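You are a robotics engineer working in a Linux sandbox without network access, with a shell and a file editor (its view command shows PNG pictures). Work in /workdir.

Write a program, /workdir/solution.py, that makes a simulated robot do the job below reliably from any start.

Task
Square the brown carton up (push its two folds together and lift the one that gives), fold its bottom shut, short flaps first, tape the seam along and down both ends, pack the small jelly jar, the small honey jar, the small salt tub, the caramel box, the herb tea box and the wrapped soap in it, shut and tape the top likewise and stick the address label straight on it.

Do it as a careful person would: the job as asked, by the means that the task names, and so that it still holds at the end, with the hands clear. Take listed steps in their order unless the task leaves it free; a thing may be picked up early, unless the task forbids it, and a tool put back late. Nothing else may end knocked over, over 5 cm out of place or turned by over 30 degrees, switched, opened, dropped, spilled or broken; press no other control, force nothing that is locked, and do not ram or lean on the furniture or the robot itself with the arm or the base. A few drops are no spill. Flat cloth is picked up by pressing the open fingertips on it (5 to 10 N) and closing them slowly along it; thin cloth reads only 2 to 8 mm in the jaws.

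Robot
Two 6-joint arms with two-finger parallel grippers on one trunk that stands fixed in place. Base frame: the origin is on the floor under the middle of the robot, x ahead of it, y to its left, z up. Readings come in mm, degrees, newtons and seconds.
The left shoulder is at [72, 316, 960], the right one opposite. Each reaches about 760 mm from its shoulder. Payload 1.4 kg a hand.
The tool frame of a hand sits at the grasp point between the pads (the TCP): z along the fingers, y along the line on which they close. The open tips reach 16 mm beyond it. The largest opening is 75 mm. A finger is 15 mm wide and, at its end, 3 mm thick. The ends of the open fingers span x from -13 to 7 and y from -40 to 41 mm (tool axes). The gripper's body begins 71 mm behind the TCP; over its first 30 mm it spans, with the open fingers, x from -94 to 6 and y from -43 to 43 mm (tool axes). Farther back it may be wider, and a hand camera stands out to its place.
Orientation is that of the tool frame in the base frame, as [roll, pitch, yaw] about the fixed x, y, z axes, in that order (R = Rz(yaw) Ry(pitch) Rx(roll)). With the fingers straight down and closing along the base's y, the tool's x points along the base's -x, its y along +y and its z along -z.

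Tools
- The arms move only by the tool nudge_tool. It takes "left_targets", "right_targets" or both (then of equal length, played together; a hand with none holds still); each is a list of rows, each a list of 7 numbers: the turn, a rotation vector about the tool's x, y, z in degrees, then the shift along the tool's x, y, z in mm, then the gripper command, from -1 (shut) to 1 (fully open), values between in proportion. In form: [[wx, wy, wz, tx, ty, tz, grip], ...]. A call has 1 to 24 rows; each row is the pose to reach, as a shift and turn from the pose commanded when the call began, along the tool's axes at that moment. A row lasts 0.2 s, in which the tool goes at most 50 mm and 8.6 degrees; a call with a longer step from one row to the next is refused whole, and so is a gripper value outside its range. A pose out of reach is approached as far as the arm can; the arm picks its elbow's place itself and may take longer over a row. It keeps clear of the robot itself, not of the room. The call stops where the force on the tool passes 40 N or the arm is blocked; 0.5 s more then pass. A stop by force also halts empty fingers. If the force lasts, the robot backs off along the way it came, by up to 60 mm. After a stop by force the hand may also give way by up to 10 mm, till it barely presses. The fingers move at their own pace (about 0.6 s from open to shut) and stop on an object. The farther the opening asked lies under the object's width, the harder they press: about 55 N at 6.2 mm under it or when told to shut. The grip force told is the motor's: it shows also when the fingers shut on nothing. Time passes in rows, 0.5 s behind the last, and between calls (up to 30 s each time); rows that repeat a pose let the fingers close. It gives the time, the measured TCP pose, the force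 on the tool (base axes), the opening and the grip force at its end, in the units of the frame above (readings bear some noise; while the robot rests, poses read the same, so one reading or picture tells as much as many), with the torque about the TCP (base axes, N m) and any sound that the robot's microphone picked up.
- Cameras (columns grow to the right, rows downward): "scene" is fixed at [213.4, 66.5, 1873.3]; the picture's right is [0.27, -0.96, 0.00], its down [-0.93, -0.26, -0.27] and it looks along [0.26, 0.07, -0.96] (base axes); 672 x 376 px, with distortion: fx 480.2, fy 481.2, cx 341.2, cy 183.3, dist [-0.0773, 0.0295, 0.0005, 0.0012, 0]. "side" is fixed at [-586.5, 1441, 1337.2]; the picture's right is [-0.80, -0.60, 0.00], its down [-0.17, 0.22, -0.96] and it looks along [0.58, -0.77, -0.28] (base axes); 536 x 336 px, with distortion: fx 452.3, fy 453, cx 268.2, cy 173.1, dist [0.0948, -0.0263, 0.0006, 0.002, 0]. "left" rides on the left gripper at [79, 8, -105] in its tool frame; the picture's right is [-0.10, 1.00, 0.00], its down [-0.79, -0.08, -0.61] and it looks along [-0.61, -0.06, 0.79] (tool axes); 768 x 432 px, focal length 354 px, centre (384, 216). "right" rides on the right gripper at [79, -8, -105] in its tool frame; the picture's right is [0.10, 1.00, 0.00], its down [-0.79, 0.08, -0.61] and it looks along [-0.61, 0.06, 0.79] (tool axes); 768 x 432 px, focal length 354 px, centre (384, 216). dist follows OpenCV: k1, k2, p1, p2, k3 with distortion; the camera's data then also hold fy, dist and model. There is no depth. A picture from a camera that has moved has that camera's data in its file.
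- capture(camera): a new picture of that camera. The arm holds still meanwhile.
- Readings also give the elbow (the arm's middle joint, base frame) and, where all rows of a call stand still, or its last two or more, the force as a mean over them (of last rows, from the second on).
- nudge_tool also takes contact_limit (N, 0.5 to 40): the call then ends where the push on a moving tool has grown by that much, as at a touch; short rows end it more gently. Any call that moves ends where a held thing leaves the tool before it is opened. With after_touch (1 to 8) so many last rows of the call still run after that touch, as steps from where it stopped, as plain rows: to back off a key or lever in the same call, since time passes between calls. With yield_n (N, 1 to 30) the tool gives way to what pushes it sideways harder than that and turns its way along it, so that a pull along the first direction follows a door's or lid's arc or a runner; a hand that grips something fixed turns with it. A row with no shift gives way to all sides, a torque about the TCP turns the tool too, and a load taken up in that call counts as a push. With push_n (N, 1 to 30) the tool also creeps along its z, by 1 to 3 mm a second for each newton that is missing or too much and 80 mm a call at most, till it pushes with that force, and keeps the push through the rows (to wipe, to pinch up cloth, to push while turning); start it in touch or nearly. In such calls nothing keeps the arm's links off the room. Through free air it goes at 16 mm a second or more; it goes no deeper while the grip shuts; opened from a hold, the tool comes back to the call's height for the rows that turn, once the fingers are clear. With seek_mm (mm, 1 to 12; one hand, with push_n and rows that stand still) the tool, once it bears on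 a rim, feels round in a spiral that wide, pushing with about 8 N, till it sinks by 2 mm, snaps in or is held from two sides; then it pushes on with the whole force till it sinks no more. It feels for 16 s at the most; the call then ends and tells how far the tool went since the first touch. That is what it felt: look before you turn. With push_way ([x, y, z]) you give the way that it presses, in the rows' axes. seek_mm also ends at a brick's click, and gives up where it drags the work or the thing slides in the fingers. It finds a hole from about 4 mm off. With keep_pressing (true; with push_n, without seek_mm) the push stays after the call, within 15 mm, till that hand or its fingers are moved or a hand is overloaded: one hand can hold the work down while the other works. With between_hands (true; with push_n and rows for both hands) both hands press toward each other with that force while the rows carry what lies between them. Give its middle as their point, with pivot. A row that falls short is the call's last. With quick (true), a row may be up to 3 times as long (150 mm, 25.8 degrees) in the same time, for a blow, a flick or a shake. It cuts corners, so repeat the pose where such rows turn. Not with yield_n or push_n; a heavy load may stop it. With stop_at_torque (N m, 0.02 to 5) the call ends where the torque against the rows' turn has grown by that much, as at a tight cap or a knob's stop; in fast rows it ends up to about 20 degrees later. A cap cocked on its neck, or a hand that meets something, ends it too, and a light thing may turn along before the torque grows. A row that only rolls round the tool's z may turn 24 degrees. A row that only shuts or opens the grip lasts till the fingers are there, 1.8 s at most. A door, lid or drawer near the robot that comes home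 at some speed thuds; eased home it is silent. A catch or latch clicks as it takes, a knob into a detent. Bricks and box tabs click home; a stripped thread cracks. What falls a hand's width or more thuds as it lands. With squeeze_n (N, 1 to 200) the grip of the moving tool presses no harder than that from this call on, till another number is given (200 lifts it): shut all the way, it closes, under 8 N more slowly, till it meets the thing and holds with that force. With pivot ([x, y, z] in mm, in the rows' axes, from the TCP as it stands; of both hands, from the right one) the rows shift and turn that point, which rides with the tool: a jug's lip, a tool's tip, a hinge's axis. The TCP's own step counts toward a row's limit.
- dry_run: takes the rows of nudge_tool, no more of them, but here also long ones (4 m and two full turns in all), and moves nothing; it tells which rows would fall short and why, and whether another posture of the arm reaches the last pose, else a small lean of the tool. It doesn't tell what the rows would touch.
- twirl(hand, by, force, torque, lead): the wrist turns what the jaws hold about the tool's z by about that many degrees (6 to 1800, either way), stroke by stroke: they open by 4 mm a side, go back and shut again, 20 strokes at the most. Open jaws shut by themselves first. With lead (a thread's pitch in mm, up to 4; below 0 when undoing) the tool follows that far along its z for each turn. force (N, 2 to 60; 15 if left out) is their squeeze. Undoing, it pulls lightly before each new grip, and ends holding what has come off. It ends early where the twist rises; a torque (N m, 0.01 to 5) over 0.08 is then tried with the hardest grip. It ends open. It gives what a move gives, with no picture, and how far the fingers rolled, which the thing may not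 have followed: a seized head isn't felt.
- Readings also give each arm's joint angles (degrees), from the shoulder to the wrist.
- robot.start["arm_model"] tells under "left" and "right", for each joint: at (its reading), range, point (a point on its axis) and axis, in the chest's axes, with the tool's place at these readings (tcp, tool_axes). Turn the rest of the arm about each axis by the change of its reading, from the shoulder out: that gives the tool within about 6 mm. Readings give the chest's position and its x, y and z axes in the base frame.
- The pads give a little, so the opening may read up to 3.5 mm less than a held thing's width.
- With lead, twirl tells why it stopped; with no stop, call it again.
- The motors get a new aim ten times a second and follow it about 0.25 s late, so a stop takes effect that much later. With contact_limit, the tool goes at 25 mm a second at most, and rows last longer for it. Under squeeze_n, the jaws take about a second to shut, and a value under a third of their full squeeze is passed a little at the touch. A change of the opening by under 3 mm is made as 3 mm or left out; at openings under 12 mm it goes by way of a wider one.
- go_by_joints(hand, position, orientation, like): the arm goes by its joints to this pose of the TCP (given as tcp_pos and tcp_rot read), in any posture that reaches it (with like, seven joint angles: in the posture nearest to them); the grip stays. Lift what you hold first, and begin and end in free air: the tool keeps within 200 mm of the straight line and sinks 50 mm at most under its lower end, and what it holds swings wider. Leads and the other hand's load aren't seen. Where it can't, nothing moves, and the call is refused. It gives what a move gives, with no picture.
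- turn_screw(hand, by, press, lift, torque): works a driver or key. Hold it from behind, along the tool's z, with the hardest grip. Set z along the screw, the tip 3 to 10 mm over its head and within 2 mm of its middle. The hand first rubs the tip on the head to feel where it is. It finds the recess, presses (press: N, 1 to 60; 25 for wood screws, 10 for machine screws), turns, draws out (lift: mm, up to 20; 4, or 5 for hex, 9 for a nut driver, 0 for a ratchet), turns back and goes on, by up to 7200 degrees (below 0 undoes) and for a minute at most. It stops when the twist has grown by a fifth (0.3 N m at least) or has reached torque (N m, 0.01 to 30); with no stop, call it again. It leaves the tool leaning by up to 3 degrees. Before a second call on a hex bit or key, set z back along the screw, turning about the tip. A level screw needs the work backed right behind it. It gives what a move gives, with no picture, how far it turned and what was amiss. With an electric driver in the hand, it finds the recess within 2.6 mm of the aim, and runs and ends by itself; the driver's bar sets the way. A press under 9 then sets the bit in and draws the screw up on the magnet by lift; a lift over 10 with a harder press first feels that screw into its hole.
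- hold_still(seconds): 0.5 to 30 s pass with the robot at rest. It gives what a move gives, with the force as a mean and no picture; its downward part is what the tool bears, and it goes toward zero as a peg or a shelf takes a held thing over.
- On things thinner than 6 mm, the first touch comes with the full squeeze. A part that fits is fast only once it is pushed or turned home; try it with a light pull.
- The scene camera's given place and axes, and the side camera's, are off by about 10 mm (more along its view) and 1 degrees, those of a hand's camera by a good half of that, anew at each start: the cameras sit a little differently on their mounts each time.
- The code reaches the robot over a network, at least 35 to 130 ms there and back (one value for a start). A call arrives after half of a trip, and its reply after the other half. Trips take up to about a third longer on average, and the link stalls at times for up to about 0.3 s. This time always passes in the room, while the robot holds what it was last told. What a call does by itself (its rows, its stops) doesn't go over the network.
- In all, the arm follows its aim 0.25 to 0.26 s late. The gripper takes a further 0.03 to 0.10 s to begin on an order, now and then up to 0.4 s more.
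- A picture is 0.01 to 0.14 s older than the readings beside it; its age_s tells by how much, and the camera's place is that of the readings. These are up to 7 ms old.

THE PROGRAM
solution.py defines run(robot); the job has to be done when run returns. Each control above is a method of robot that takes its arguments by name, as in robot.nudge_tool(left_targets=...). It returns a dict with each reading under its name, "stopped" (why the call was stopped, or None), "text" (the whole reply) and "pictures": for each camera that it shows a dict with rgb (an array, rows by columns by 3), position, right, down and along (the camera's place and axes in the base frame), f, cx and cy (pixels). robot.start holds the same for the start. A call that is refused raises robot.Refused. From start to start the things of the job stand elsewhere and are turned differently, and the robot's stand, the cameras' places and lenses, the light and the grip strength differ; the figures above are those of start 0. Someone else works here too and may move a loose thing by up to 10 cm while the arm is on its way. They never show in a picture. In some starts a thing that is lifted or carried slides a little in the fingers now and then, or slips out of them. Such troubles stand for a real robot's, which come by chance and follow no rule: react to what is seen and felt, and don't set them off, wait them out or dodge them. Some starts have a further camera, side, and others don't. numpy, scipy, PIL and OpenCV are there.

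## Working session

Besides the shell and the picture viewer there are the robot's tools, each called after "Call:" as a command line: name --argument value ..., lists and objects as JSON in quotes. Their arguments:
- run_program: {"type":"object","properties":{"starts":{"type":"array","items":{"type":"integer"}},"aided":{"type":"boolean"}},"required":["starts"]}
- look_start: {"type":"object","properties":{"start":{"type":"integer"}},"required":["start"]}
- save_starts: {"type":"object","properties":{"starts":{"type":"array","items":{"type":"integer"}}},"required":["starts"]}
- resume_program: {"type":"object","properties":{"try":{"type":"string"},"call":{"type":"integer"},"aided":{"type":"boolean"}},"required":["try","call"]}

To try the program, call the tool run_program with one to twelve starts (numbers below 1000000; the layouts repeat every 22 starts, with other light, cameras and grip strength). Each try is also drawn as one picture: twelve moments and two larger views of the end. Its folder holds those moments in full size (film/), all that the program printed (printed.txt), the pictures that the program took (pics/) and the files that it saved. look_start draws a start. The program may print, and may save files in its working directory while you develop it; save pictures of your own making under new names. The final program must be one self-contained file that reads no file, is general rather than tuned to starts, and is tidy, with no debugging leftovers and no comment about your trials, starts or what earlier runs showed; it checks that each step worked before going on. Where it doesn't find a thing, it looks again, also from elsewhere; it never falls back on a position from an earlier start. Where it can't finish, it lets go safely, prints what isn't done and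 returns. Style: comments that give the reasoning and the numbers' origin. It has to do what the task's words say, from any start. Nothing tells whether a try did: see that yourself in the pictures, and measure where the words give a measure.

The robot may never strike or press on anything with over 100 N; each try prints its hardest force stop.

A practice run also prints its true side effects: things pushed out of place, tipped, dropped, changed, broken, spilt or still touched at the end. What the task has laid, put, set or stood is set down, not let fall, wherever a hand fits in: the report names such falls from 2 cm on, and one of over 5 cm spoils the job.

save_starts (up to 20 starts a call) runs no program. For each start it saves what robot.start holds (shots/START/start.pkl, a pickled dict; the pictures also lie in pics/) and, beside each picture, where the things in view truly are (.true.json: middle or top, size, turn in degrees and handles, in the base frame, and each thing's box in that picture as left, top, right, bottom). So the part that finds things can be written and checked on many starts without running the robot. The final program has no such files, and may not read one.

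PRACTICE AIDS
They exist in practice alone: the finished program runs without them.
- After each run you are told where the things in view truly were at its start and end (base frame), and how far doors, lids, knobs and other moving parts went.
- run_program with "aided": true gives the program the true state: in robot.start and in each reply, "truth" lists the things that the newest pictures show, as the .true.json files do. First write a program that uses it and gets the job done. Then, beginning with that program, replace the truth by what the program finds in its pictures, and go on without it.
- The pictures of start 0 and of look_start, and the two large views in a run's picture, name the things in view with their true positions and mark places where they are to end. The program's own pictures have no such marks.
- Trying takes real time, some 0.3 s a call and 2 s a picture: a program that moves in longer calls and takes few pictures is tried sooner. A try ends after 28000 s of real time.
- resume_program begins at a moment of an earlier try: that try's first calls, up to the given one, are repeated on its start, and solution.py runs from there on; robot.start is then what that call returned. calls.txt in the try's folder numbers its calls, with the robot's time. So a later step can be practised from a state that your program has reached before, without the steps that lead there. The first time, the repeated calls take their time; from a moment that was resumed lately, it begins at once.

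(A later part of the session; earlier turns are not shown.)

```bash
cd /workdir; cat src/i_tape.py; cat src/z_run.py; cat build.py; ls dev
```

```text
# =====================================================================================
# Taping. The gun's axes: u from the handle to the roller, v toward the blade, w up as it lies.
# =====================================================================================
# The hand takes the handle from above with its camera toward the roller, leaning 20 degrees to clear the roll.
GUN_GRIP, GUN_GRIP_AT = frame(V(sind(20), 0, -cosd(20)), -Y), V(45, 0, -6)
ROLLER = V(235, -33, 0)
ROLLER_IN_HAND = (ROLLER - GUN_GRIP_AT) @ GUN_GRIP


def gun_axes(a, angle):
    """The gun upright, to be drawn along -a, with its handle `angle` over the level."""
    u, v = a * cosd(angle) - Z * sind(angle), a * sind(angle) + Z * cosd(angle)
    return np.c_[u, v, np.cross(u, v)]


def gun_hand(carton, along, over, angle):
    """The hand's pose with the roller's middle so far along the seam and so high over the top."""
    a = toward(carton.x[2])
    R = gun_axes(a, angle) @ GUN_GRIP
    return carton.top + a * along + Z * over - R @ ROLLER_IN_HAND, R


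def gun_grip(x, grip=(GUN_GRIP_AT, GUN_GRIP)):
    """The hand's pose on the gun as it lies at x."""
    return local(x, grip[0] + Z * Gun.AXIS), rot(Z, x[2]) @ grip[1]


def seize_gun(bot, grip):
    R, gun = bot.right, bot.gun
    for margin in (45, 60, 75, 0):
        p, A = gun_grip(gun.x, grip)
        bot.go(R, p + Z * 90, R.reaching(A, p + Z * 90), 1)
        if follow(bot, gun, None, R) > 20:
            continue
        p, A = gun_grip(gun.x, grip)
        if R.reach(p, A)[1] < -3:
            return False
        bot.play({R: R.plan([(p + Z * 35, A), (p + Z * 12,), (p,)], step=20)})
        if R.pose()[0][2] < p[2] + 8:
            bot.play({R: R.plan([(None, None, -1)], rows=6)}, squeeze_n=200)
            if 18 < R.gap < 28:
                balls = V(*[(u, 0, 0, 15) for u in (-50, -25, 0, 25, 50)], *[(*V(133, 25, 0) + c, 28) for c in ring(30, 0, 6)],
                          (235, -33, -16, 14), (235, -33, 16, 14), (195, -15, 0, 26), (90, -20, -24, 18), (140, -28, -24, 14))
                R.held = np.c_[(balls[:, :3] - grip[0]) @ grip[1], balls[:, 3]]
                R.load = 4.3, (V(105, 10, 0) - grip[0]) @ grip[1]
                bot.move(R, p + Z * 45, step=15)
                if R.gap > 18:
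                    bot.things.remove(gun)
                    bot.gun_home, R.lost_at = gun.x.copy() if bot.gun_home is None else bot.gun_home, None
                    return True
                R.load = R.held = None
        bot.play({R: R.plan([(None, None, 1), (p + Z * 45,)])})
        clear_for(bot, R, [(p, A)], margin)  # the hand may have stood on goods that are nearer than they seemed
    raise Failed('the tape gun could not be picked up')


def lay_gun(bot, x, grip):
    R, (p, A) = bot.right, gun_grip(x, grip)
    if R.gap > 15 and norm(R.aim[0] - p) > 150:
        bot.go(R, p + Z * 100, R.reaching(A, p + Z * 100))
    if R.gap > 15:
        bot.play({R: R.plan([(p + Z * 40, A), (p + Z * 15,), (p + Z * 2,)], step=20)})
    if R.gap < 15:
        return find_lost(bot, R, bot.gun)
    R.load = R.held = None
    bot.gun.x = x
    bot.things.append(bot.gun)
    bot.move(R, p, rows=2)
    bot.move(R, grip=1)
    bot.play({R: R.plan([(p + Z * 40,), (p + Z * 90, R.reaching(A, p + Z * 90))], step=25)})


def rate_gun(bot, xs, grip):
    """The merit of these places of the gun for a grip: the hand's room and reach."""
    ps, As = (V(*part) for part in zip(*[gun_grip(x, grip) for x in xs]))
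    return bot.rate(bot.right, ps[:, None] + V(0 * Z, 45 * Z), As[:, None], 75, bot.obstacles(bot.gun), room=10)


def shift_gun(bot, goal):
    """Moves the gun to this place. Grips with the camera over the handle's end are of no use for taping, but reach farther.

    So does a hand that is canted about the handle, which it takes higher up to keep the lower finger off the table.
    The gun then rolls into line with the fingers, and is laid down without the cant.
    """
    def choice(at, A, cant):
        first, last = [(at + Z * 0.55 * abs(cant), rot(X, angle) @ A) for angle in (cant, 0)]
        return min(rate_gun(bot, [bot.gun.x], first)[0], rate_gun(bot, [goal], last)[0]) + 0.1 * at[0] - 1.2 * abs(cant), first, last

    grips = [(V(u, 0, -6), frame(V(sind(lean), 0, -cosd(lean)), Y)) for u in (42, 20, 0) for lean in (20, 30, 40)]
    _, first, last = max((choice(*grip, cant) for grip in grips + [(GUN_GRIP_AT, GUN_GRIP)] for cant in (0, -12, 12, -22, 22)),
                         key=lambda found: found[0])
    LOG('shift', bot.gun.x, goal, first[0], first[1][:, 2])  #D
    clear_for(bot, bot.right, [gun_grip(bot.gun.x, first), gun_grip(goal, last)])
    if seize_gun(bot, first):
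        lay_gun(bot, goal, last)


def gun_rim(x):
    return local(x, np.r_[grid((-55, 0, 55), (-12, 12), [30]), ring(55, 30) + V(133, 22, 0), grid([245], (-45, 0), [30])])


def make_gun_handy(bot):
    """Moves the gun if it crowds the carton's places, or if the taping grip on it is beyond the arm's reach or the wrist's roll."""
    gun, zone = bot.gun, [block(local(x, 0 * X), (125, 95, 99), rot(Z, x[2])) for x in bot.places.values()]
    for _ in range(5):
        p, A = gun_grip(gun.x)
        if distance(gun_rim(gun.x), zone).min() > 10 and min(bot.right.reach(p + Z * rise, A)[1] for rise in (0, 45)) > 2:
            return
        home = gun.x if bot.gun_home is None else bot.gun_home
        xs = home + grid(np.arange(-140, 61, 10), np.arange(-165, 61, 15), np.arange(-15, 46, 5))
        rims = V(*map(gun_rim, xs))
        room = np.minimum(distance(rims, bot.obstacles(gun)).min(1), distance(rims, zone).min(1) - 15)
        merit = np.minimum(rate_gun(bot, xs, (GUN_GRIP_AT, GUN_GRIP)), 17) * 3 + 2 * np.minimum(room, 15) \
            - 0.05 * norm((xs - home) * V(1, 1, 3))
        goal = xs[merit.argmax()]
        if norm(gun_rim(goal) - gun_rim(gun.x)).max() < 9:  # there is no better place
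            return
        shift_gun(bot, goal)


def return_gun(bot):
    """Sees that the gun lies where it was first taken from, well within 5 cm and 30 degrees. The parcel makes way."""
    if bot.gun_home is None:
        return
    gun, carton, home, ends = bot.gun, bot.carton, Gun(bot.gun_home), V((0, 0, 0), (120, 0, 0))
    for _ in range(7):
        watch(bot, bot.right)
        follow(bot, gun, None, bot.right)
        if norm(local(gun.x, ends) - local(home.x, ends)).max() < 25:
            return
        if min(distance(corners(part), home.blocks()).min() for part in carton.blocks()) > 12 \
                and distance(gun_rim(home.x), carton.blocks()).min() > 12:
            shift_gun(bot, home.x)
        elif carton.state == 'upright' and carton.taped:
            xs = carton.x[:3] + grid(np.arange(-105, 31, 15), np.arange(0, 181, 15), [0])
            room = rate_room(xs, rim(114, 79, 30), home.blocks() + bot.obstacles(carton, gun)[1:], 45)
            shift_parcel(bot, xs[(room - 0.1 * norm(xs - carton.x[:3]) - np.maximum(0, bot.edge + 140 - xs[:, 0])).argmax()])
    raise Failed('the tape gun could not be put back')


def take_gun(bot):
    for _ in range(3):
        make_gun_handy(bot)
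        clear_for(bot, bot.right, [gun_grip(bot.gun.x)])
        if seize_gun(bot, (GUN_GRIP_AT, GUN_GRIP)):
            return lift(bot, bot.right, height=60)
    raise Failed('the tape gun is out of reach')


def put_gun(bot):
    lay_gun(bot, bot.gun.x, (GUN_GRIP_AT, GUN_GRIP))


def beside_gun(bot, spots, Rs, gap, force, strokes):
    """Of all these places for the left fingertips and tool axes, the pair that leaves the gun most room.

    strokes: the gun's poses with their pushes. The controller minds the arms as commanded, that is, bent by their pushes.
    """
    L, R = bot.arms
    a = toward(bot.carton.x[2])
    qs = [R.reach(*gun_hand(bot.carton, *pose))[0] for pose, _ in strokes]
    bent = [arm_balls(1, q + R.deflection(q, (a * push[0] + Z * push[1], ROLLER_IN_HAND)), 24) for q, (_, push) in zip(qs, strokes)]
    spots, Rs = np.repeat(spots, len(Rs), 0), np.tile(Rs, (len(spots), 1, 1))
    merit = bot.rate(L, (spots - Rs @ TIP)[:, None] + V(0 * Z, 40 * Z), Rs[:, None], gap, bot.obstacles(bot.carton),
                     other=[np.concatenate(part) for part in zip(*map(R.balls, qs))])
    merit += -20 * Rs[:, 2, 2] - 6 * np.arange(len(spots)) / len(spots)

    def apart(i):
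        q = L.reach(spots[i] - Rs[i] @ TIP, Rs[i])[0]
        middles, radii = arm_balls(-1, q + L.deflection(q, (-force * Z, TIP)), gap)
        return min((norm(middles[:, None] - m) - radii[:, None] - r).min() for m, r in bent)

    best = max(merit.argsort()[-60:], key=lambda i: merit[i] + min(apart(i), 45))
    LOG('beside', merit[best], apart(best), spots[best], Rs[best][:, 2])  #D
    return spots[best], Rs[best]


def hold_shut(bot):
    """The left fingertips press one long flap each down, near the near end, and come together as the flaps sink."""
    L, carton = bot.left, bot.carton
    az = carton.x[2]
    Rs = V(*[frame(toward(az + skew) * sind(lean) - Z * cosd(lean), toward(az + skew + 90))
             for skew in (0, -15, 15, -30) for lean in (20, 30, 40, 50)])
    spot, A = beside_gun(bot, carton.top - toward(az) * V([60], [75]), Rs, 50, 20,
                         (((END - 16, 12, 80), (0, -11)), ((45, 12, 85), (0, -11))))
    bot.go(L, spot + Z * 70, A, 1, point=TIP)
    bot.play({L: L.plan([(spot + Z * height, None, opening(gap), -Z * force) for height, gap, force in
                         ((40, 75, 2), (28, 72, 7), (18, 65, 10), (10, 55, 13), (3, 48, 16), (0, 44, 20))], TIP, rows=2)})
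    carton.expect(left=90, right=90, far=90, near=90)
    if L.at(TIP)[2] > spot[2] + 10:
        raise Failed('the long flaps do not lie flat')


def roller(bot):
    """Where the roller's middle is: along the seam, to its left, and over the top."""
    return (bot.right.at(ROLLER_IN_HAND) - bot.carton.top) @ rot(Z, bot.carton.x[2])


def swing(bot, *poses):
    """Takes the roller through free air by way of these poses: along the seam, over the top, the handle's angle."""
    L, R = bot.arms
    if R.gap < 15:
        R.load = R.held = None
        raise Failed('the tape gun slipped out')
    plans = {R: R.plan([(p + A @ ROLLER_IN_HAND, A, None, 0 * X) for pose in poses for p, A in [gun_hand(bot.carton, *pose)]],
                       ROLLER_IN_HAND, step=15)}
    bot.play({**plans, L: L.plan([(None, None, None, Z * L.pushing[2])], TIP, rows=2)})
    if R.adrift:
        bot.anchor(R)


def guide(bot, pose, push):
    """Takes the roller to a pose with a push (along the seam, up). Tells how far it is off."""
    L, R, a = bot.left, bot.right, toward(bot.carton.x[2])
    p, A = gun_hand(bot.carton, *pose)

    def answer(force):  # the left hand takes most of the level push, which would tip the carton
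        return L.plan([(None, None, None, Z * L.pushing[2] - 0.7 * force * LEVEL)], TIP, rows=2)

    bot.creep(R, [(p + A @ ROLLER_IN_HAND, A, None, a * push[0] + Z * push[1])], ROLLER_IN_HAND,
              answer if L.pushing[2] < -5 else None, most=np.hypot(norm(push), 4.5), rows=2, rolling=True, slack=4)
    if R.adrift:  # a stop also ends the left hand's hold
        swing(bot, pose - 25 * push / (norm(push) + 1e-6))
        raise Failed('the tape gun was blocked')
    return norm(roller(bot) - V(pose[0], 0, pose[1]))


def roll(bot, path, push, cut=0):
    """Lands the roller on a face, presses it along a path of poses and lifts it off. Tells how much deeper the face lay.

    On so soft an arm one newton throws the roller 15 mm, so it touches before it pushes, and rounds no edge while it does.
    With `cut`, the handle is tilted on by so much at the end, which sets the blade on the tape.
    """
    path, inward, full, bot.heard = V(*path), np.r_[unit(V(*push)), 0], norm(V(*push)), ''
    poses = [pose for old, new in zip(path, path[1:]) for pose in
             np.linspace(old, new, 2 + int(norm((new - old) * V(1, 1, 2)) / 21))[1:]]
    poses += [path[-1] + Z * cut * share for share in (0.5, 1) if cut]

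    def depth():
        return (roller(bot)[::2] - path[0, :2]) @ inward[:2]

    for strength, skip in ((1, 0), (1.15, 7), (1.3, 14)):  # a roller that lands on an edge doesn't roll
        first = path[0] + (path[1] - path[0]) * skip / norm((path[1] - path[0])[:2])
        guide(bot, first - inward * 14, 0 * X)
        for deeper, force in ((6, 0.3), (6, 0.3), (5, 0.5), (0, 0.2 * full), (0, 0.55 * full)):
            guide(bot, first + inward * (depth() + deeper), inward * force)
        for pose in [first] + poses:
            for _ in range(3):  # where it lags, the push along its way grows; where it sinks, it has left the face
                face = np.clip(depth(), -25, 20)
                error = guide(bot, pose + inward * face, inward * full * strength)
                if error < 11 or depth() > 22:
                    break
            if error > 22 or depth() > 22:
                break
        rolled = (error <= 22 and depth() <= 22 or pose is poses[-1]) and 'rip' in bot.heard
        if rolled and not cut:  # the face is felt best under a light touch, which bends nothing
            guide(bot, pose + inward * face, inward * 0.5)
            face = np.clip(depth(), -14, 14)
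        swing(bot, pose + inward * face, pose + inward * (min(face, 0) - 10))
        if rolled:
            return face
        swing(bot, pose - inward * 25, path[0] - inward * 25)
    raise Failed('the tape did not take')


def brace(bot):
    """The left hand presses on the top, clear of the gun, so that the carton stands the push on its near wall."""
    L, carton = bot.left, bot.carton
    _, a, n, _ = carton.placed(carton.x)
    Rs = V(*[leaning(tilt, carton.x[2] + az, carton.x[2] + camera) for tilt in (20, 30, 40) for az in (-80, -60, -40, -20, 0)
             for camera in range(90, 271, 30)])
    spot, A = beside_gun(bot, carton.top + grid((0, 10), (20, 0, 40), [0]) @ V(n, a, Z), Rs, 0, 18,
                         (((-END, -16, 38), (0, 0)), ((-END, -16, 38), (10, 0)), ((-END, DOWN, 60), (0, 0))))
    bot.go(L, spot + Z * 35, A, -1, point=TIP)
    bot.play({L: L.plan([(spot, None, None, -2 * Z), (None, None, None, -18 * Z)], TIP, rows=3)})


END = LONG / 2 + CARD + 12  # the roller's middle when it bears on an end wall
DOWN = -58  # the tape is to go 50 mm down each end


def tape(bot):
    """Draws one strip up the far wall, along the seam and down the near wall, and cuts it there.

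    Tape comes off the roll, with a rip, only where the roller presses: with 11 N on the springy flaps, 8 N on a wall.
    It is drawn round an edge if the roller skips no more than about 45 mm there.
    """
    L, R, carton = bot.left, bot.right, bot.carton
    hold_shut(bot)
    bot.go(R, *gun_hand(carton, END + 20, 25, 65))
    swing(bot, (END + 18, -30, 80), (END + 18, DOWN, 96))
    carton.x[:2] -= toward(carton.x[2])[:2] * roll(bot, ((END, DOWN, 96), (END, -10, 90)), (-8, 0))
    gt(bot)  #D
    swing(bot, (END + 8, 20, 86), (END - 12, 28, 84))
    sunk = Y * roll(bot, ((92, 12, 82), (56, 12, 82)), (0, -11))
    lift(bot, L, height=50)
    rest(bot, L)
    sunk += Y * roll(bot, V((58, 12, 78), (0, 12, 65), (-50, 12, 52), (-99, 12, 45)) - sunk, (0, -11))
    gt(bot)  #D
    swing(bot, *V((-END + 4, 23, 42), (-END - 14, 14, 40), (-END - 14, -13, 38)) - sunk)
    brace(bot)
    roll(bot, V((-END, -13, 38), (-END, DOWN, 38)) - sunk, (9, 0), cut=22)
    gt(bot)  #D
    swing(bot, (-END - 32, DOWN + 10, 52))


def warmth(warm, green, bright):
    return np.clip(warm, 0, 1)


def peek(bot, arm, offsets, leans):
    """A picture of the end wall on this arm's side, which is seen whole and from the front only by a hand held out for it.

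    The hand takes the best of these offsets from the carton's top, in the carton's axes, and of these leans.
    """
    carton = bot.carton
    _, a, n, _ = carton.placed(carton.x)
    ps, Rs, outward = carton.top + offsets @ V(a, n, Z), V(*[tool(*lean) for lean in leans]), a * arm.side
    ps, Rs = np.repeat(ps, len(Rs), 0), np.tile(Rs, (len(ps), 1, 1))
    sight = unit(carton.top + outward * LONG / 2 - Z * 30 - ps - Rs @ V(79, -8 * arm.side, -105))
    # The fingers hide the lower half of the picture, so the wall is to lie near this ray, which is in its upper half.
    aim = np.degrees(np.arccos((sight * (Rs @ unit(V(-0.42, 0, 0.91)))).sum(1)))
    merit = bot.rate(arm, ps[:, None], Rs[:, None], 75, bot.obstacles(), 25, False) - 60 * sight @ outward - np.maximum(aim - 10, 0)
    LOG('   peek', arm.name, ps[merit.argmax()].round(), merit.max().round(), aim[merit.argmax()].round())  #D
    with suppress(Failed):  # a picture from nearly there is as good
        bot.go(arm, ps[merit.argmax()], Rs[merit.argmax()], 1)
    return bot.look(arm)


def bare(bot):
    """The number of places on the seam and down the end walls at which no picture shows tape.

    Tape is at least 0.1 warmer than the card beside it, in any light. Half of that will do, in any view that has a pixel
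    for every 5 mm of the face: in a coarser one, tape on the next face blurs over a gap.
    """
    carton = bot.carton
    views = [peek(bot, bot.left, grid((-270, -230), (130, 160), (120, 160)), grid((25, 35, 45), [0], [0], (-85, -70, -55))),
             peek(bot, bot.right, grid((130, 170, 210), (-190, -150, -110), (40, 90)), grid((10, 25, 40), (0, 20, 40), (60, 80, 100)))]
    watch(bot, *bot.arms)
    follow(bot, carton, None, *bot.arms)
    views += [bot.look(camera) for camera in (None, *bot.arms)]
    turn, count = rot(Z, carton.x[2]), 0
    places = [(X * along, Z) for along in np.linspace(-102, 102, 13)]
    places += [(X * end * (LONG / 2 + CARD) - Z * down, X * end) for end in (1, -1) for down in (12, 27, 42)]
    log = []  #D
    for place, normal in places:
        points, contrast = carton.top + (place + grid([0], np.arange(-60, 61, 4), [0])) @ turn.T, 0
        for view in views:
            (values, seen), sight = view.sample(view.map(warmth), points), view.eye - points[15]
            if (seen[:19].all() or seen[12:].all()) and view.K[0, 0] * (sight @ turn @ normal) / (sight @ sight) > 0.2:
                contrast = max(contrast, (np.median(values[12:19]) - np.percentile(values[seen], 20)) / FULL)
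        count += contrast < 0.05
        log.append(int(100 * contrast))  #D
    LOG('   tape', *log)  #D
    return count


def seal(bot, place):
    """Tapes the folded flaps, with another strip if the first has left gaps."""
    L = bot.left
    for _ in range(5):
        if not bot.carton.taped:
            check_fold(bot)
        shove(bot, place)
        take_gun(bot)
        follow(bot, bot.carton, None, L)
        with suppress(Failed):  # what has come of it is judged by the pictures
            tape(bot)
        lift(bot, L, height=50)
        rest(bot, L)
        put_gun(bot)
        x, state = bot.carton.x, bot.carton.state
        recognise(bot, Carton(np.r_[x[:3], [90] * 5], state, taped=True), Carton(np.r_[x[:4], 88, 88, 51, 51], state))
        if not bare(bot):
            bot.carton.x[3:], bot.carton.taped = 90, True
            return
    raise Failed('the tape does not cover the seam and its ends')
# =====================================================================================
# The job
# =====================================================================================
def shut_bottom(bot):
    stand_on_flaps(bot)
    fold(bot)


def shut_top(bot):
    slide(bot, bot.places['folding top'] - 4 * Z)
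    fold(bot)


STEPS = (('finding the things', lambda bot: survey(bot, look_round(bot))),
         ('squaring the carton up', square_up),
         ('folding its bottom shut', shut_bottom),
         ('taping the bottom', lambda bot: seal(bot, bot.places['bottom'])),
         ('turning the carton over', turn_over),
         ('packing it', pack),
         ('folding its top shut', shut_top),
         ('taping the top', lambda bot: seal(bot, bot.places['top'])),
         ('sticking the label on', stick_label),
         ('putting the tape gun back', return_gun))


def let_go_of_all(bot):
    """Ends all pushes, sets down what the hands hold, and draws them off whatever they touch."""
    bot.move_both(*[(*arm.pose(), None, 0 * X) for arm in bot.arms], rows=4)
    for arm in bot.arms:
        if arm.held is not None and arm.load:
            if bot.gun not in bot.things and arm is bot.right:
                put_gun(bot)
            else:
                put_aside(bot, arm, packing_zone(bot))
        else:
            bot.move(arm, grip=max(arm.grip, opening(30)))
            back = arm.aim[0] - arm.aim[1][:, 2] * 60
            bot.move(arm, back, arm.reaching(arm.aim[1], back), step=20)


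def attempt(bot, step):
    """Runs a step, and tells what kept it from being done."""
    try:
        step(bot)
    except (Failed, bot.robot.Refused) as trouble:
        return str(trouble)


def run(robot):
    bot = Bot(robot)
    for i, (_, step) in enumerate(STEPS):
        if trouble := attempt(bot, step):
            print(f'Stopped: {trouble}. Not done: ' + ', '.join(name for name, _ in STEPS[i:]) + '.')
            attempt(bot, let_go_of_all)
            attempt(bot, return_gun)
            break
    attempt(bot, rest)
"""build.py [dev main file]: solution.py = src/*.py (+ dev hooks + main)"""
import glob,sys
s='\n\n\n'.join(open(f).read().strip() for f in sorted(glob.glob('/workdir/src/*.py')))+'\n'
if not sys.argv[1:]: s=''.join(l for l in s.splitlines(True) if not l.rstrip().endswith('#D'))
if sys.argv[1:]: s+='\n\n'+open('/workdir/dev/hooks.py').read()+'\n'+open(sys.argv[1]).read()
compile(s,'solution.py','exec'); open('/workdir/solution.py','w').write(s); print(s.count('\n'),'lines')
import dis,builtins,types,os
os.chdir('/tmp'); G={'__name__':'x'}; code=compile(s,'solution.py','exec'); exec(code,G)
def scan(c):
    for i in dis.get_instructions(c):
        if i.opname=='LOAD_GLOBAL' and i.argval not in G and not hasattr(builtins,i.argval): print('UNDEFINED',i.argval,'in',c.co_name)
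    for k in c.co_consts:
        if isinstance(k,types.CodeType): scan(k)
scan(code)
__pycache__
an1.py
bt.py
cal1.py
cal2.py
cal_start0.pkl
cal_start17.pkl
cam.py
core.py
design.py
dr.py
ed.py
ex.py
fl2.py
fl3.py
fl4.py
flaps.py
fold.py
gl.py
hooks.py
id1.py
id2.py
id3.py
job.py
kin.py
l1.sh
lat.py
lay.py
lay2.py
lays.py
lg.sh
lib.py
m.py
m3.py
m4.py
m_nb.py
m_p.py
m_r.py
map.py
nb.py
obs55.pkl
off.py
opt.py
path.py
pk.py
pnp1.py
rec.py
res55.pkl
s1.py
s2.py
sh.py
sil.py
sm.sh
sp.py
sp2.py
sup.py
sv.py
sv2.py
t1.py
t2.py
t3.py
t4.py
tapes.py
tips.py
tp.py
tv.py
vw.py
x.py
x1.py
x2.py
```

```bash
cd /workdir; cat dev/hooks.py; cat dev/m.py; cat dev/m_p.py; cat dev/off.py
```

```text
# ---------------- dev hooks (never in the final file) ----------------
import pickle,glob,sys,time,os,json,traceback
np.set_printoptions(precision=1,suppress=True,linewidth=200)
_log=open('log.txt','w',buffering=1) if os.path.basename(os.getcwd())[:3].isdigit() else sys.stdout
def LOG(*a): print(*a,file=_log)
DEV={'n':0,'truth':{},'tn':{},'pics':[]}
_call=Bot.call
def _c(self,name,**kw):
    r=_call(self,name,**kw); DEV['n']+=1
    if name=='capture':
        for t in r.get('truth',[]): DEV['truth'][t['name']]=t; DEV['tn'][t['name']]=DEV['n']
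        DEV['pics'].append(dict(n=DEV['n'],cam=kw['camera'],pic={k:v for k,v in r['pictures'][kw['camera']].items() if k!='rgb'},r=dict({k:v for k,v in self.reading.items() if k not in('pictures','text','arm_model')},truth=r.get('truth',[])),
            arms={a.name:{k:(np.copy(getattr(a,k)) if k in('lag','error') else getattr(a,k)) for k in('lag','error','load','push','held')} for a in self.arms},scene_error=self.scene_error.copy(),stage=DEV.get('stage'),things=[(type(t).__name__,t.name,getattr(t,'state',None),None if t.x is None else np.copy(t.x)) for t in self.things]))
    if name=='go_by_joints': a=getattr(self,kw['hand']); LOG('      anchored',((a.joints()-a.goal)/STICTION).round(1),round(r['clock']))
    ex=[l for l in r['text'].split('\n') if any(w in l for w in('heard','leant','out of reach','slip','left the'))]
    if ex and ex[0].endswith('heard: rip') and not r.get('stopped'): LOG('   r rip')
    elif r.get('stopped') or ex: LOG('   !',DEV['n'],r.get('stopped') or '',' '.join(ex).replace('out of reach, approached as far as the arm can','')[:150])
    return r
Bot.call=_c
def _who():
    f=sys._getframe(2); o=[]
    while f and len(o)<2:
        if f.f_code.co_name not in('move','move_both','creep','play','_p','<listcomp>','<dictcomp>','<lambda>'): o.append(f'{f.f_code.co_name}')
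        f=f.f_back
    return '<'.join(o)
_play=Bot.play
QUIET=('guide','swing')
def _p(self,plans,**kw):
    clear={a:self.clearance(a,np.array([r[0] for r in pl]),(pl[-1][1]+1)*37.5,self.room+[b for t in self.things if t.x is not None and t.name in('instruction board','label') for b in t.blocks()],True).min() for a,pl in plans.items()}
    ok=_play(self,plans,**kw)
    if _who().startswith('go<'):
        for a in plans:
            d=(a.joints()-a.goal)/STICTION
            if abs(d).max()>2.5: LOG('      dq',d.round(1))
    if _who().split('<')[0] not in QUIET: LOG(f"#{DEV['n']} t{self.reading['clock']:.0f} {_who()}",*[f"| {a.name[0]} {a.at(TIP).round().astype(int)} e{(a.pose()[0]-a.aim[0]).round().astype(int)} f{a.felt(a.push[1] if a.push is not None else TIP).round(1)} g{a.gap:.0f}"+(f' CLEAR{clear[a]:.0f}' if clear[a]<5 else '') for a in plans])
    elif DEV.get('rolllog',0):
        R=self.right; M=rot(Z,self.carton.x[2]); LOG('   r',DEV['n'],roller(self).round(),'e',((R.at(ROLLER_IN_HAND)-R.aim[0]-R.aim[1]@ROLLER_IN_HAND)@M).round(),'p',(R.pushing@M).round(),'L',((self.left.at(TIP)-self.carton.top)@M).round())
    return ok
Bot.play=_p
NAMES={'herb tea box':'herb tea box','jelly jar':'small jelly jar','salt tub':'small salt tub','caramel box':'caramel box','honey jar':'small honey jar','soap':'wrapped soap','label':'address label','tape gun':'red tape gun'}
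def err(t,T):
    u=T.get(NAMES.get(t.name))
    if t.name=='flat carton' and 'brown carton' in T: u=T['brown carton']; return t.x-np.r_[(V(*u['centre'])+toward(u['yaw'])*75)[:2],u['yaw']]
    if u is None or t.x is None: return None
    if t.name=='tape gun': return np.r_[t.x[:2]-u['handles'][0][:2],wrap(t.x[2]-u['yaw'])]
    if t.name=='label': return np.r_[t.x[:2]-u['centre'][:2],wrap(t.x[2]-u['yaw']-90)]
    return np.r_[t.x[:2]-u['centre'][:2],0 if t.round else wrap(t.x[2]-u['yaw'],90 if 'tea' in t.name else 180)]
def ctruth(fresh=3):
    T={k:t for k,t in DEV['truth'].items() if DEV['tn'][k]>DEV['n']-fresh}; o=''
    for k in ('brown carton','brown carton inside'):
        if k in T: t=T[k]; o+=f" {k[6:7]}{k[13:15]} {[int(v) for v in t.get('centre',t.get('top'))]} yaw {t.get('yaw')} tilt {t.get('tilt')};"
    for k,t in sorted(T.items(),key=lambda kt:kt[0].split()[::-1]):
        if 'now' in t: o+=' '+''.join(w[0] for w in k.split()[2:4])+f"={t['now']:.0f}"
    return o
def st(bot,cam='scene'): bot.call('capture',camera=cam); LOG('      TRUE',ctruth(1))
def save(bot,name):
    robot,bot.robot,r=bot.robot,None,bot.reading; bot.reading=None
    pickle.dump((DEV['n'],r['clock'],r['left_tcp_pos'],r['right_tcp_pos'],DEV['truth']),open(f'ck_{name}.key','wb'))
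    arms=[{k:v for k,v in a.__dict__.items() if k!='bot'} for a in bot.arms]
    def flat(v):
        if isinstance(v,Thing): return ('THING',id(v),type(v).__name__,{k:(('FN',x.__name__) if callable(x) else x) for k,x in v.__dict__.items()})
        if isinstance(v,Arm): return ('ARM',v.name)
        return [flat(x) for x in v] if isinstance(v,list) else v
    pickle.dump((arms,{k:flat(v) for k,v in bot.__dict__.items() if k not in('left','right','arms','robot','reading')}),open(f'ck_{name}.pkl','wb'))
    bot.robot,bot.reading=robot,r; LOG(f'CKPT {name} call {DEV["n"]} t {r["clock"]:.0f}')
def load(bot,f):
    arms,rest_=pickle.load(open(f,'rb')); made={}
    for a,d in zip(bot.arms,arms): a.__dict__.update(d)
    def un(v):
        if isinstance(v,tuple) and len(v) and isinstance(v[0],str):
            if v[0]=='FN': return globals()[v[1]]
            if v[0]=='ARM': return getattr(bot,v[1])
            if v[0]=='THING':
                if v[1] not in made: t=made[v[1]]=object.__new__(globals()[v[2]]); t.__dict__.update({k:un(x) for k,x in v[3].items()})
                return made[v[1]]
        return [un(x) for x in v] if isinstance(v,list) else v
    bot.__dict__.update({k:un(v) for k,v in rest_.items()})
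    for t in getattr(bot,'items',[]): t.hold=0.75*t.size[2]
    if not bot.greys: bot.greys={k:[V(95,90,86)] for k in('left','right','scene')}
def restore(bot):
    r=bot.reading
    if r['clock']<1: return None
    for f in sorted(sorted(glob.glob('/workdir/runs/*/ck_*.key'))[::-1],key=lambda f:round(abs(pickle.load(open(f,'rb'))[1]-r['clock']),1)):
        n,c,l,rr,T=pickle.load(open(f,'rb'))
        if abs(c-r['clock'])<1.5 and norm(V(*l)-r['left_tcp_pos'])<1 and norm(V(*rr)-r['right_tcp_pos'])<1:
            load(bot,f[:-3]+'pkl'); DEV['n']=n; DEV['truth']=T; DEV['tn']={k:-99 for k in T}; LOG('restored',f); return os.path.basename(f)[3:-4]
    raise Exception('no checkpoint')
def stages(robot,steps):
    bot=Bot(robot); at=restore(bot)
    try:
        for name,f in steps:
            if at and name!=at: continue
            at=None; DEV['stage']=name; save(bot,name); f(bot)
        save(bot,'end'); print('DONE',round(bot.reading['clock']))
    except Exception as e:
        LOG('FAILED',DEV['stage'],traceback.format_exc()[-900:] if not isinstance(e,Failed) else e); print('FAILED',DEV['stage'],repr(e)[:200])
    pickle.dump(DEV['pics'],open('pics.pkl','wb'))
def report(bot):
    for t in bot.things:
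        e=err(t,DEV['truth']); LOG('   ',t.name,None if t.x is None else t.x.round(),'err',e,round(t.support,2),t.found)

_follow=follow
def follow(bot,thing,*cams):
    t0=time.process_time(); d=_follow(bot,thing,*cams)
    LOG(f'    saw {thing.name} {thing.x.round()} moved {d:.0f} sup {thing.support:.2f}/{thing.found} cpu {time.process_time()-t0:.1f} err',err(thing,DEV['truth']),ctruth(len(cams)) if isinstance(thing,Carton) else ''); return d
_glance=glance
def glance(bot,*cams):
    x=bot.carton.x; ok=_glance(bot,*cams); t=bot.carton; LOG(f'    glance {t.x.round()} moved {norm(t.x[:2]-x[:2]):.0f} sup {t.support:.2f}/{t.found}',ctruth(len(cams))); return ok
def s_survey(bot):
    survey(bot,look_round(bot)); report(bot); LOG('fence',bot.fence,'edge',bot.edge,bot.scene_error)
def gt(bot):
    bot.call('capture',camera='scene'); g=DEV['truth'].get('red tape gun'); c=bot.carton; _,a,n,_=c.placed(c.x); M=np.c_[a,n,Z]
    LOG('      roller',((bot.right.at(ROLLER_IN_HAND)-c.top)@M).round(),'f',(bot.right.felt(ROLLER_IN_HAND)@M).round(),'gun',groller(g,c,M) if DEV['tn'].get('red tape gun')==DEV['n'] else '',ctruth(1).split('cin')[-1][:62])

def groller(g,c,M):
    h=V(*g['handles'][0]); d=unit(V(*g['centre'])-h); w=unit(np.cross(d@M*V(1,0,1)@M.T,Z)); w=M[:,1]*1.0
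    u=rot(w,11)@d; v=rot(w,-90)@u
    return 'true',((h+235*u-33*v-c.top)@M).round().tolist(),g['tilt']

def tt(bot,step):
    if not DEV.get('turnlog'): return
    L,R=bot.arms; m=local(bot.carton.x,V(step[0],0,step[1])); M=rot(Z,bot.carton.x[2])
    bot.call('capture',camera='scene'); T=DEV['truth']; t=T.get('brown carton',{}); u=T.get('brown carton inside',{}); d=(V(*u['top'])-V(*t['centre']))@M
    LOG([int(v) for v in step],'L',((L.at(TIP)-m)@M).round(),'R',((R.at(PAD)-m)@M).round(),'wall',((V(*t['centre'])-m)@M).round() if DEV['tn']['brown carton']==DEV['n'] else '',round(np.degrees(np.arctan2(d[0],d[2]))) if DEV['tn']['brown carton inside']==DEV['n'] else '')

def it(bot):
    if not hasattr(bot.robot,'capture'): return
    bot.call('capture',camera='scene'); T=DEV['truth']; u=T.get('brown carton inside'); M=rot(Z,bot.carton.x[2])
    LOG('      ITEMS cin',u['top'],*[f"{k[:5]}{((V(*t['centre'])-u['top'])@M).round().astype(int)} t{t.get('tilt')}" for k,n in NAMES.items() for t in [T.get(n)] if t and DEV['tn'][n]==DEV['n'] and norm(V(*t['centre'])-u['top'])<170])

def lt(bot,*cams):
    if not hasattr(bot.robot,'capture'): return
    for c in cams or ('scene',): bot.call('capture',camera=c)
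    T=DEV['truth']; t=T['address label']; c=bot.carton; M=rot(Z,c.x[2]); LOG('      LABEL',DEV['n']-DEV['tn']['address label'],t['centre'],((V(*t['centre'])-c.top)@M).round(),round(wrap(t['yaw']+90-T.get('brown carton',{'yaw':0})['yaw'],180)),t['tilt'],t['foot_top_z'],bot.heard); bot.heard=''

def _finit(self,*a): Exception.__init__(self,*a); LOG('   ! Failed:',*a)
Failed.__init__=_finit
def s_long(bot):
    fold_long(bot)
def s_home(bot):
    return_gun(bot); rest(bot)
def s_open(bot):
    square_up(bot)
DEV["rolllog"]=1
DSTEPS=[('survey',s_survey),('open',square_up),('stand',stand_on_flaps),
 ('fold',fold_short),('long',s_long),('seal',lambda b:seal(b,b.places['bottom'])),('turn',turn_over),('pack',pack),
 ('slide',lambda b:slide(b,b.places['folding top']-4*Z)),('fold2',fold_short),('long2',s_long),('seal2',lambda b:seal(b,b.places['top'])),('label',stick_label),('home',s_home)]
def run(robot): stages(robot,DSTEPS)
DSTEPS=[('pack',pack)]
def run(robot): stages(robot,DSTEPS)
"""offline harness"""
import glob,pickle,sys,os,time,json
exec('\n'.join(open(f).read() for f in sorted(glob.glob('/workdir/src/*.py'))+['/workdir/dev/hooks.py']))
sys.path.insert(0,'/workdir'); from mont import mont
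class Fake: pass
def blank():
    r=Fake(); r.start=pickle.load(open('/workdir/shots/17/start.pkl','rb')); return Bot(r)
def folder(run,s): return f'/workdir/runs/{int(run):03d}_start{s}'
def state(run,s,ck):
    b=blank(); load(b,f'{folder(run,s)}/ck_{ck}.pkl'); return b
def pictures(run,s,pick=lambda L:True,raw=False,b=None):
    """views as the program had them; raw: without calibration"""
    d=folder(run,s); b=b or blank(); views=[]; T={}
    Ls=pickle.load(open(d+'/pics.pkl','rb')); files=sorted(glob.glob(d+'/pics/*.png'),key=lambda f:int(os.path.basename(f).split('_')[0]))[-len(Ls):]
    for L,file in zip(Ls,files):
        assert L['cam'] in file
        if not pick(L): continue
        b.reading=L['r']
        for a in b.arms:
            a.__dict__.update({k:v for k,v in L['arms'][a.name].items() if k!='error'})
            if not raw: a.error[:]=L['arms'][a.name]['error']; a.recalibrate()
        if not raw: b.scene_error[:]=L['scene_error']
        v=View(dict(L['pic'],rgb=cv2.imread(file)[:,:,::-1].copy()),b,getattr(b,L['cam'],None)); v.L=L; views.append(v)
        T.update({t['name']:t for t in L['r'].get('truth',[])})
    return b,views,T
def draw(v,things,others=()):
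    im=np.clip(v.rgb*120,0,255).astype(np.uint8)[:,:,::-1].copy(); im[v.hidden>0]=im[v.hidden>0]//2+V(60,0,0).astype(np.uint8)
    for t in things:
        if t.x is None: continue
        rows,h=outline(v,t,others)
        if len(rows):
            o,d=find_edges(v.map(t.colour),h,rows,3)
            for r,o,d in zip(rows,o,d): cv2.circle(im,tuple(np.rint(r[3:5]).astype(int).tolist()),1,(0,255,0) if d>.2 and abs(o)<2 else (0,0,255),-1)
    return im[::-1,::-1].copy() if v.arm else im
class Sim:
    """ideal stand-in: arms go where told; for catching bugs and clearances"""
    def __init__(s,b): s.b=b; s.t=0
    def reading(s):
        r=dict(s.b.reading); r.update(clock=s.t,stopped=None,text='')
        for a in s.b.arms:
            p,R,_=forward(a.side,a.goal); r[a.name+'_tcp_pos']=p; r[a.name+'_tcp_rot']=Rotation.from_matrix(R).as_euler('xyz',degrees=True)
            g=(a.grip+1)*37.5; r[a.name+'_finger_gap']=g if g>1 else s.width(a)
        return r
    def width(s,a):
        p,R=a.aim
        if a.held is not None and len(a.held)==1: return s.w
        if a.side==1 and (a.held is not None or norm(s.b.gun.p-p)<70): return 23
        for t in s.b.items:
            if norm(t.p+Z*45-p)<35: s.w=width_in(t,R)-1; return s.w
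        return 3 if DEV.get('flap',1) else 0
    def nudge_tool(s,**k): s.b.heard+='rip'; s.t+=.5+.2*len(k.get('left_targets') or k['right_targets']); return s.reading()
    def go_by_joints(s,**k): return s.reading()
    def hold_still(s,seconds): s.t+=seconds; return s.reading()
def dry(b,*fs,verbose=0):
    global follow,st,gt,LOG,glance,recognise,it,lt,bare
    glance=it=lt=lambda *a:True; bare=lambda b:0
    def recognise(bot,c,*o,**k): watch(bot,*bot.arms); bot.things[0]=bot.carton=c; c.x[3]=91; return []
    b.robot=Sim(b); b.reading=b.robot.reading(); st=gt=lambda *a:None
    def follow(bot,t,*c):
        return 0
    out=[]; mins={}
    def play(self,plans,**kw):
        n=max(map(len,plans.values())); Q={a:np.array([r[0] for r in pl+pl[-1:]*(n-len(pl))]) for a,pl in plans.items()}
        for a,pl in plans.items():
            q=Q[a]; M=np.minimum(q-Q_LO,Q_HI-q); M[:,2]=np.minimum(M[:,2],q[:,2]-FORE_BEND-20); m=M.min(); j=M.min(0).argmin()+1
            mid,rad=a.balls(q,(pl[-1][1]+1)*37.5); o=self.other(a); om,orad=o.balls(Q.get(o,o.goal[None]))
            D={'table':mid[...,2]-TABLE,'mount':block_distance(mid,self.room[0]),'fence':block_distance(mid,self.room[1]),'arm':(norm(mid[:,:,None]-om[:,None])-orad).min(-1)}
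            for t in self.things:
                if t is self.carton and not DEV.get('carton') or t is self.gun and norm(t.p-a.aim[0])<190 or isinstance(t,Item) and norm(t.p-a.aim[0])<170 and abs(a.aim[1][2,1])<.05 and (a.grip>-1 or a.held is not None): continue
                D[t.name[:5]]=distance(mid,t.blocks())
            c=(99,'')
            for k,d in D.items():
                d=d-rad; d[:,FINGER_ENDS]=99
                if k=='table' and a.held is not None: d[:,HAND_BALLS:HAND_BALLS+len(a.held)]=99
                c=min(c,(d.min(),f'{k}{d.min(0).argmin()}'))
            who=_who(); k=who.split('<')[-1] if who.startswith(('go<','lift<')) else who.split('<')[0]; k=k+a.name[0].upper()
            e=mins.get(k,((99,0),(99,''))); mins[k]=min(e[0],(m,j)),min(e[1],c)
            if who.startswith('drag'): DEV['dragged']=1
        return _p(self,plans,**kw)
    Bot.play=play; LOG=print if verbose else (lambda *a:None); DEV['dragged']=0
    try:
        for f in fs: f(b)
    except Failed as e: print('FAILED',e)
    print(f't{b.robot.t:.0f}',' '.join(f'{k}:'+f'J{j}={m:.0f} '*int(m<4)+f'{w}={c:.0f}'*int(c<3) for k,((m,j),(c,w)) in mins.items() if m<4 or c<3))
```

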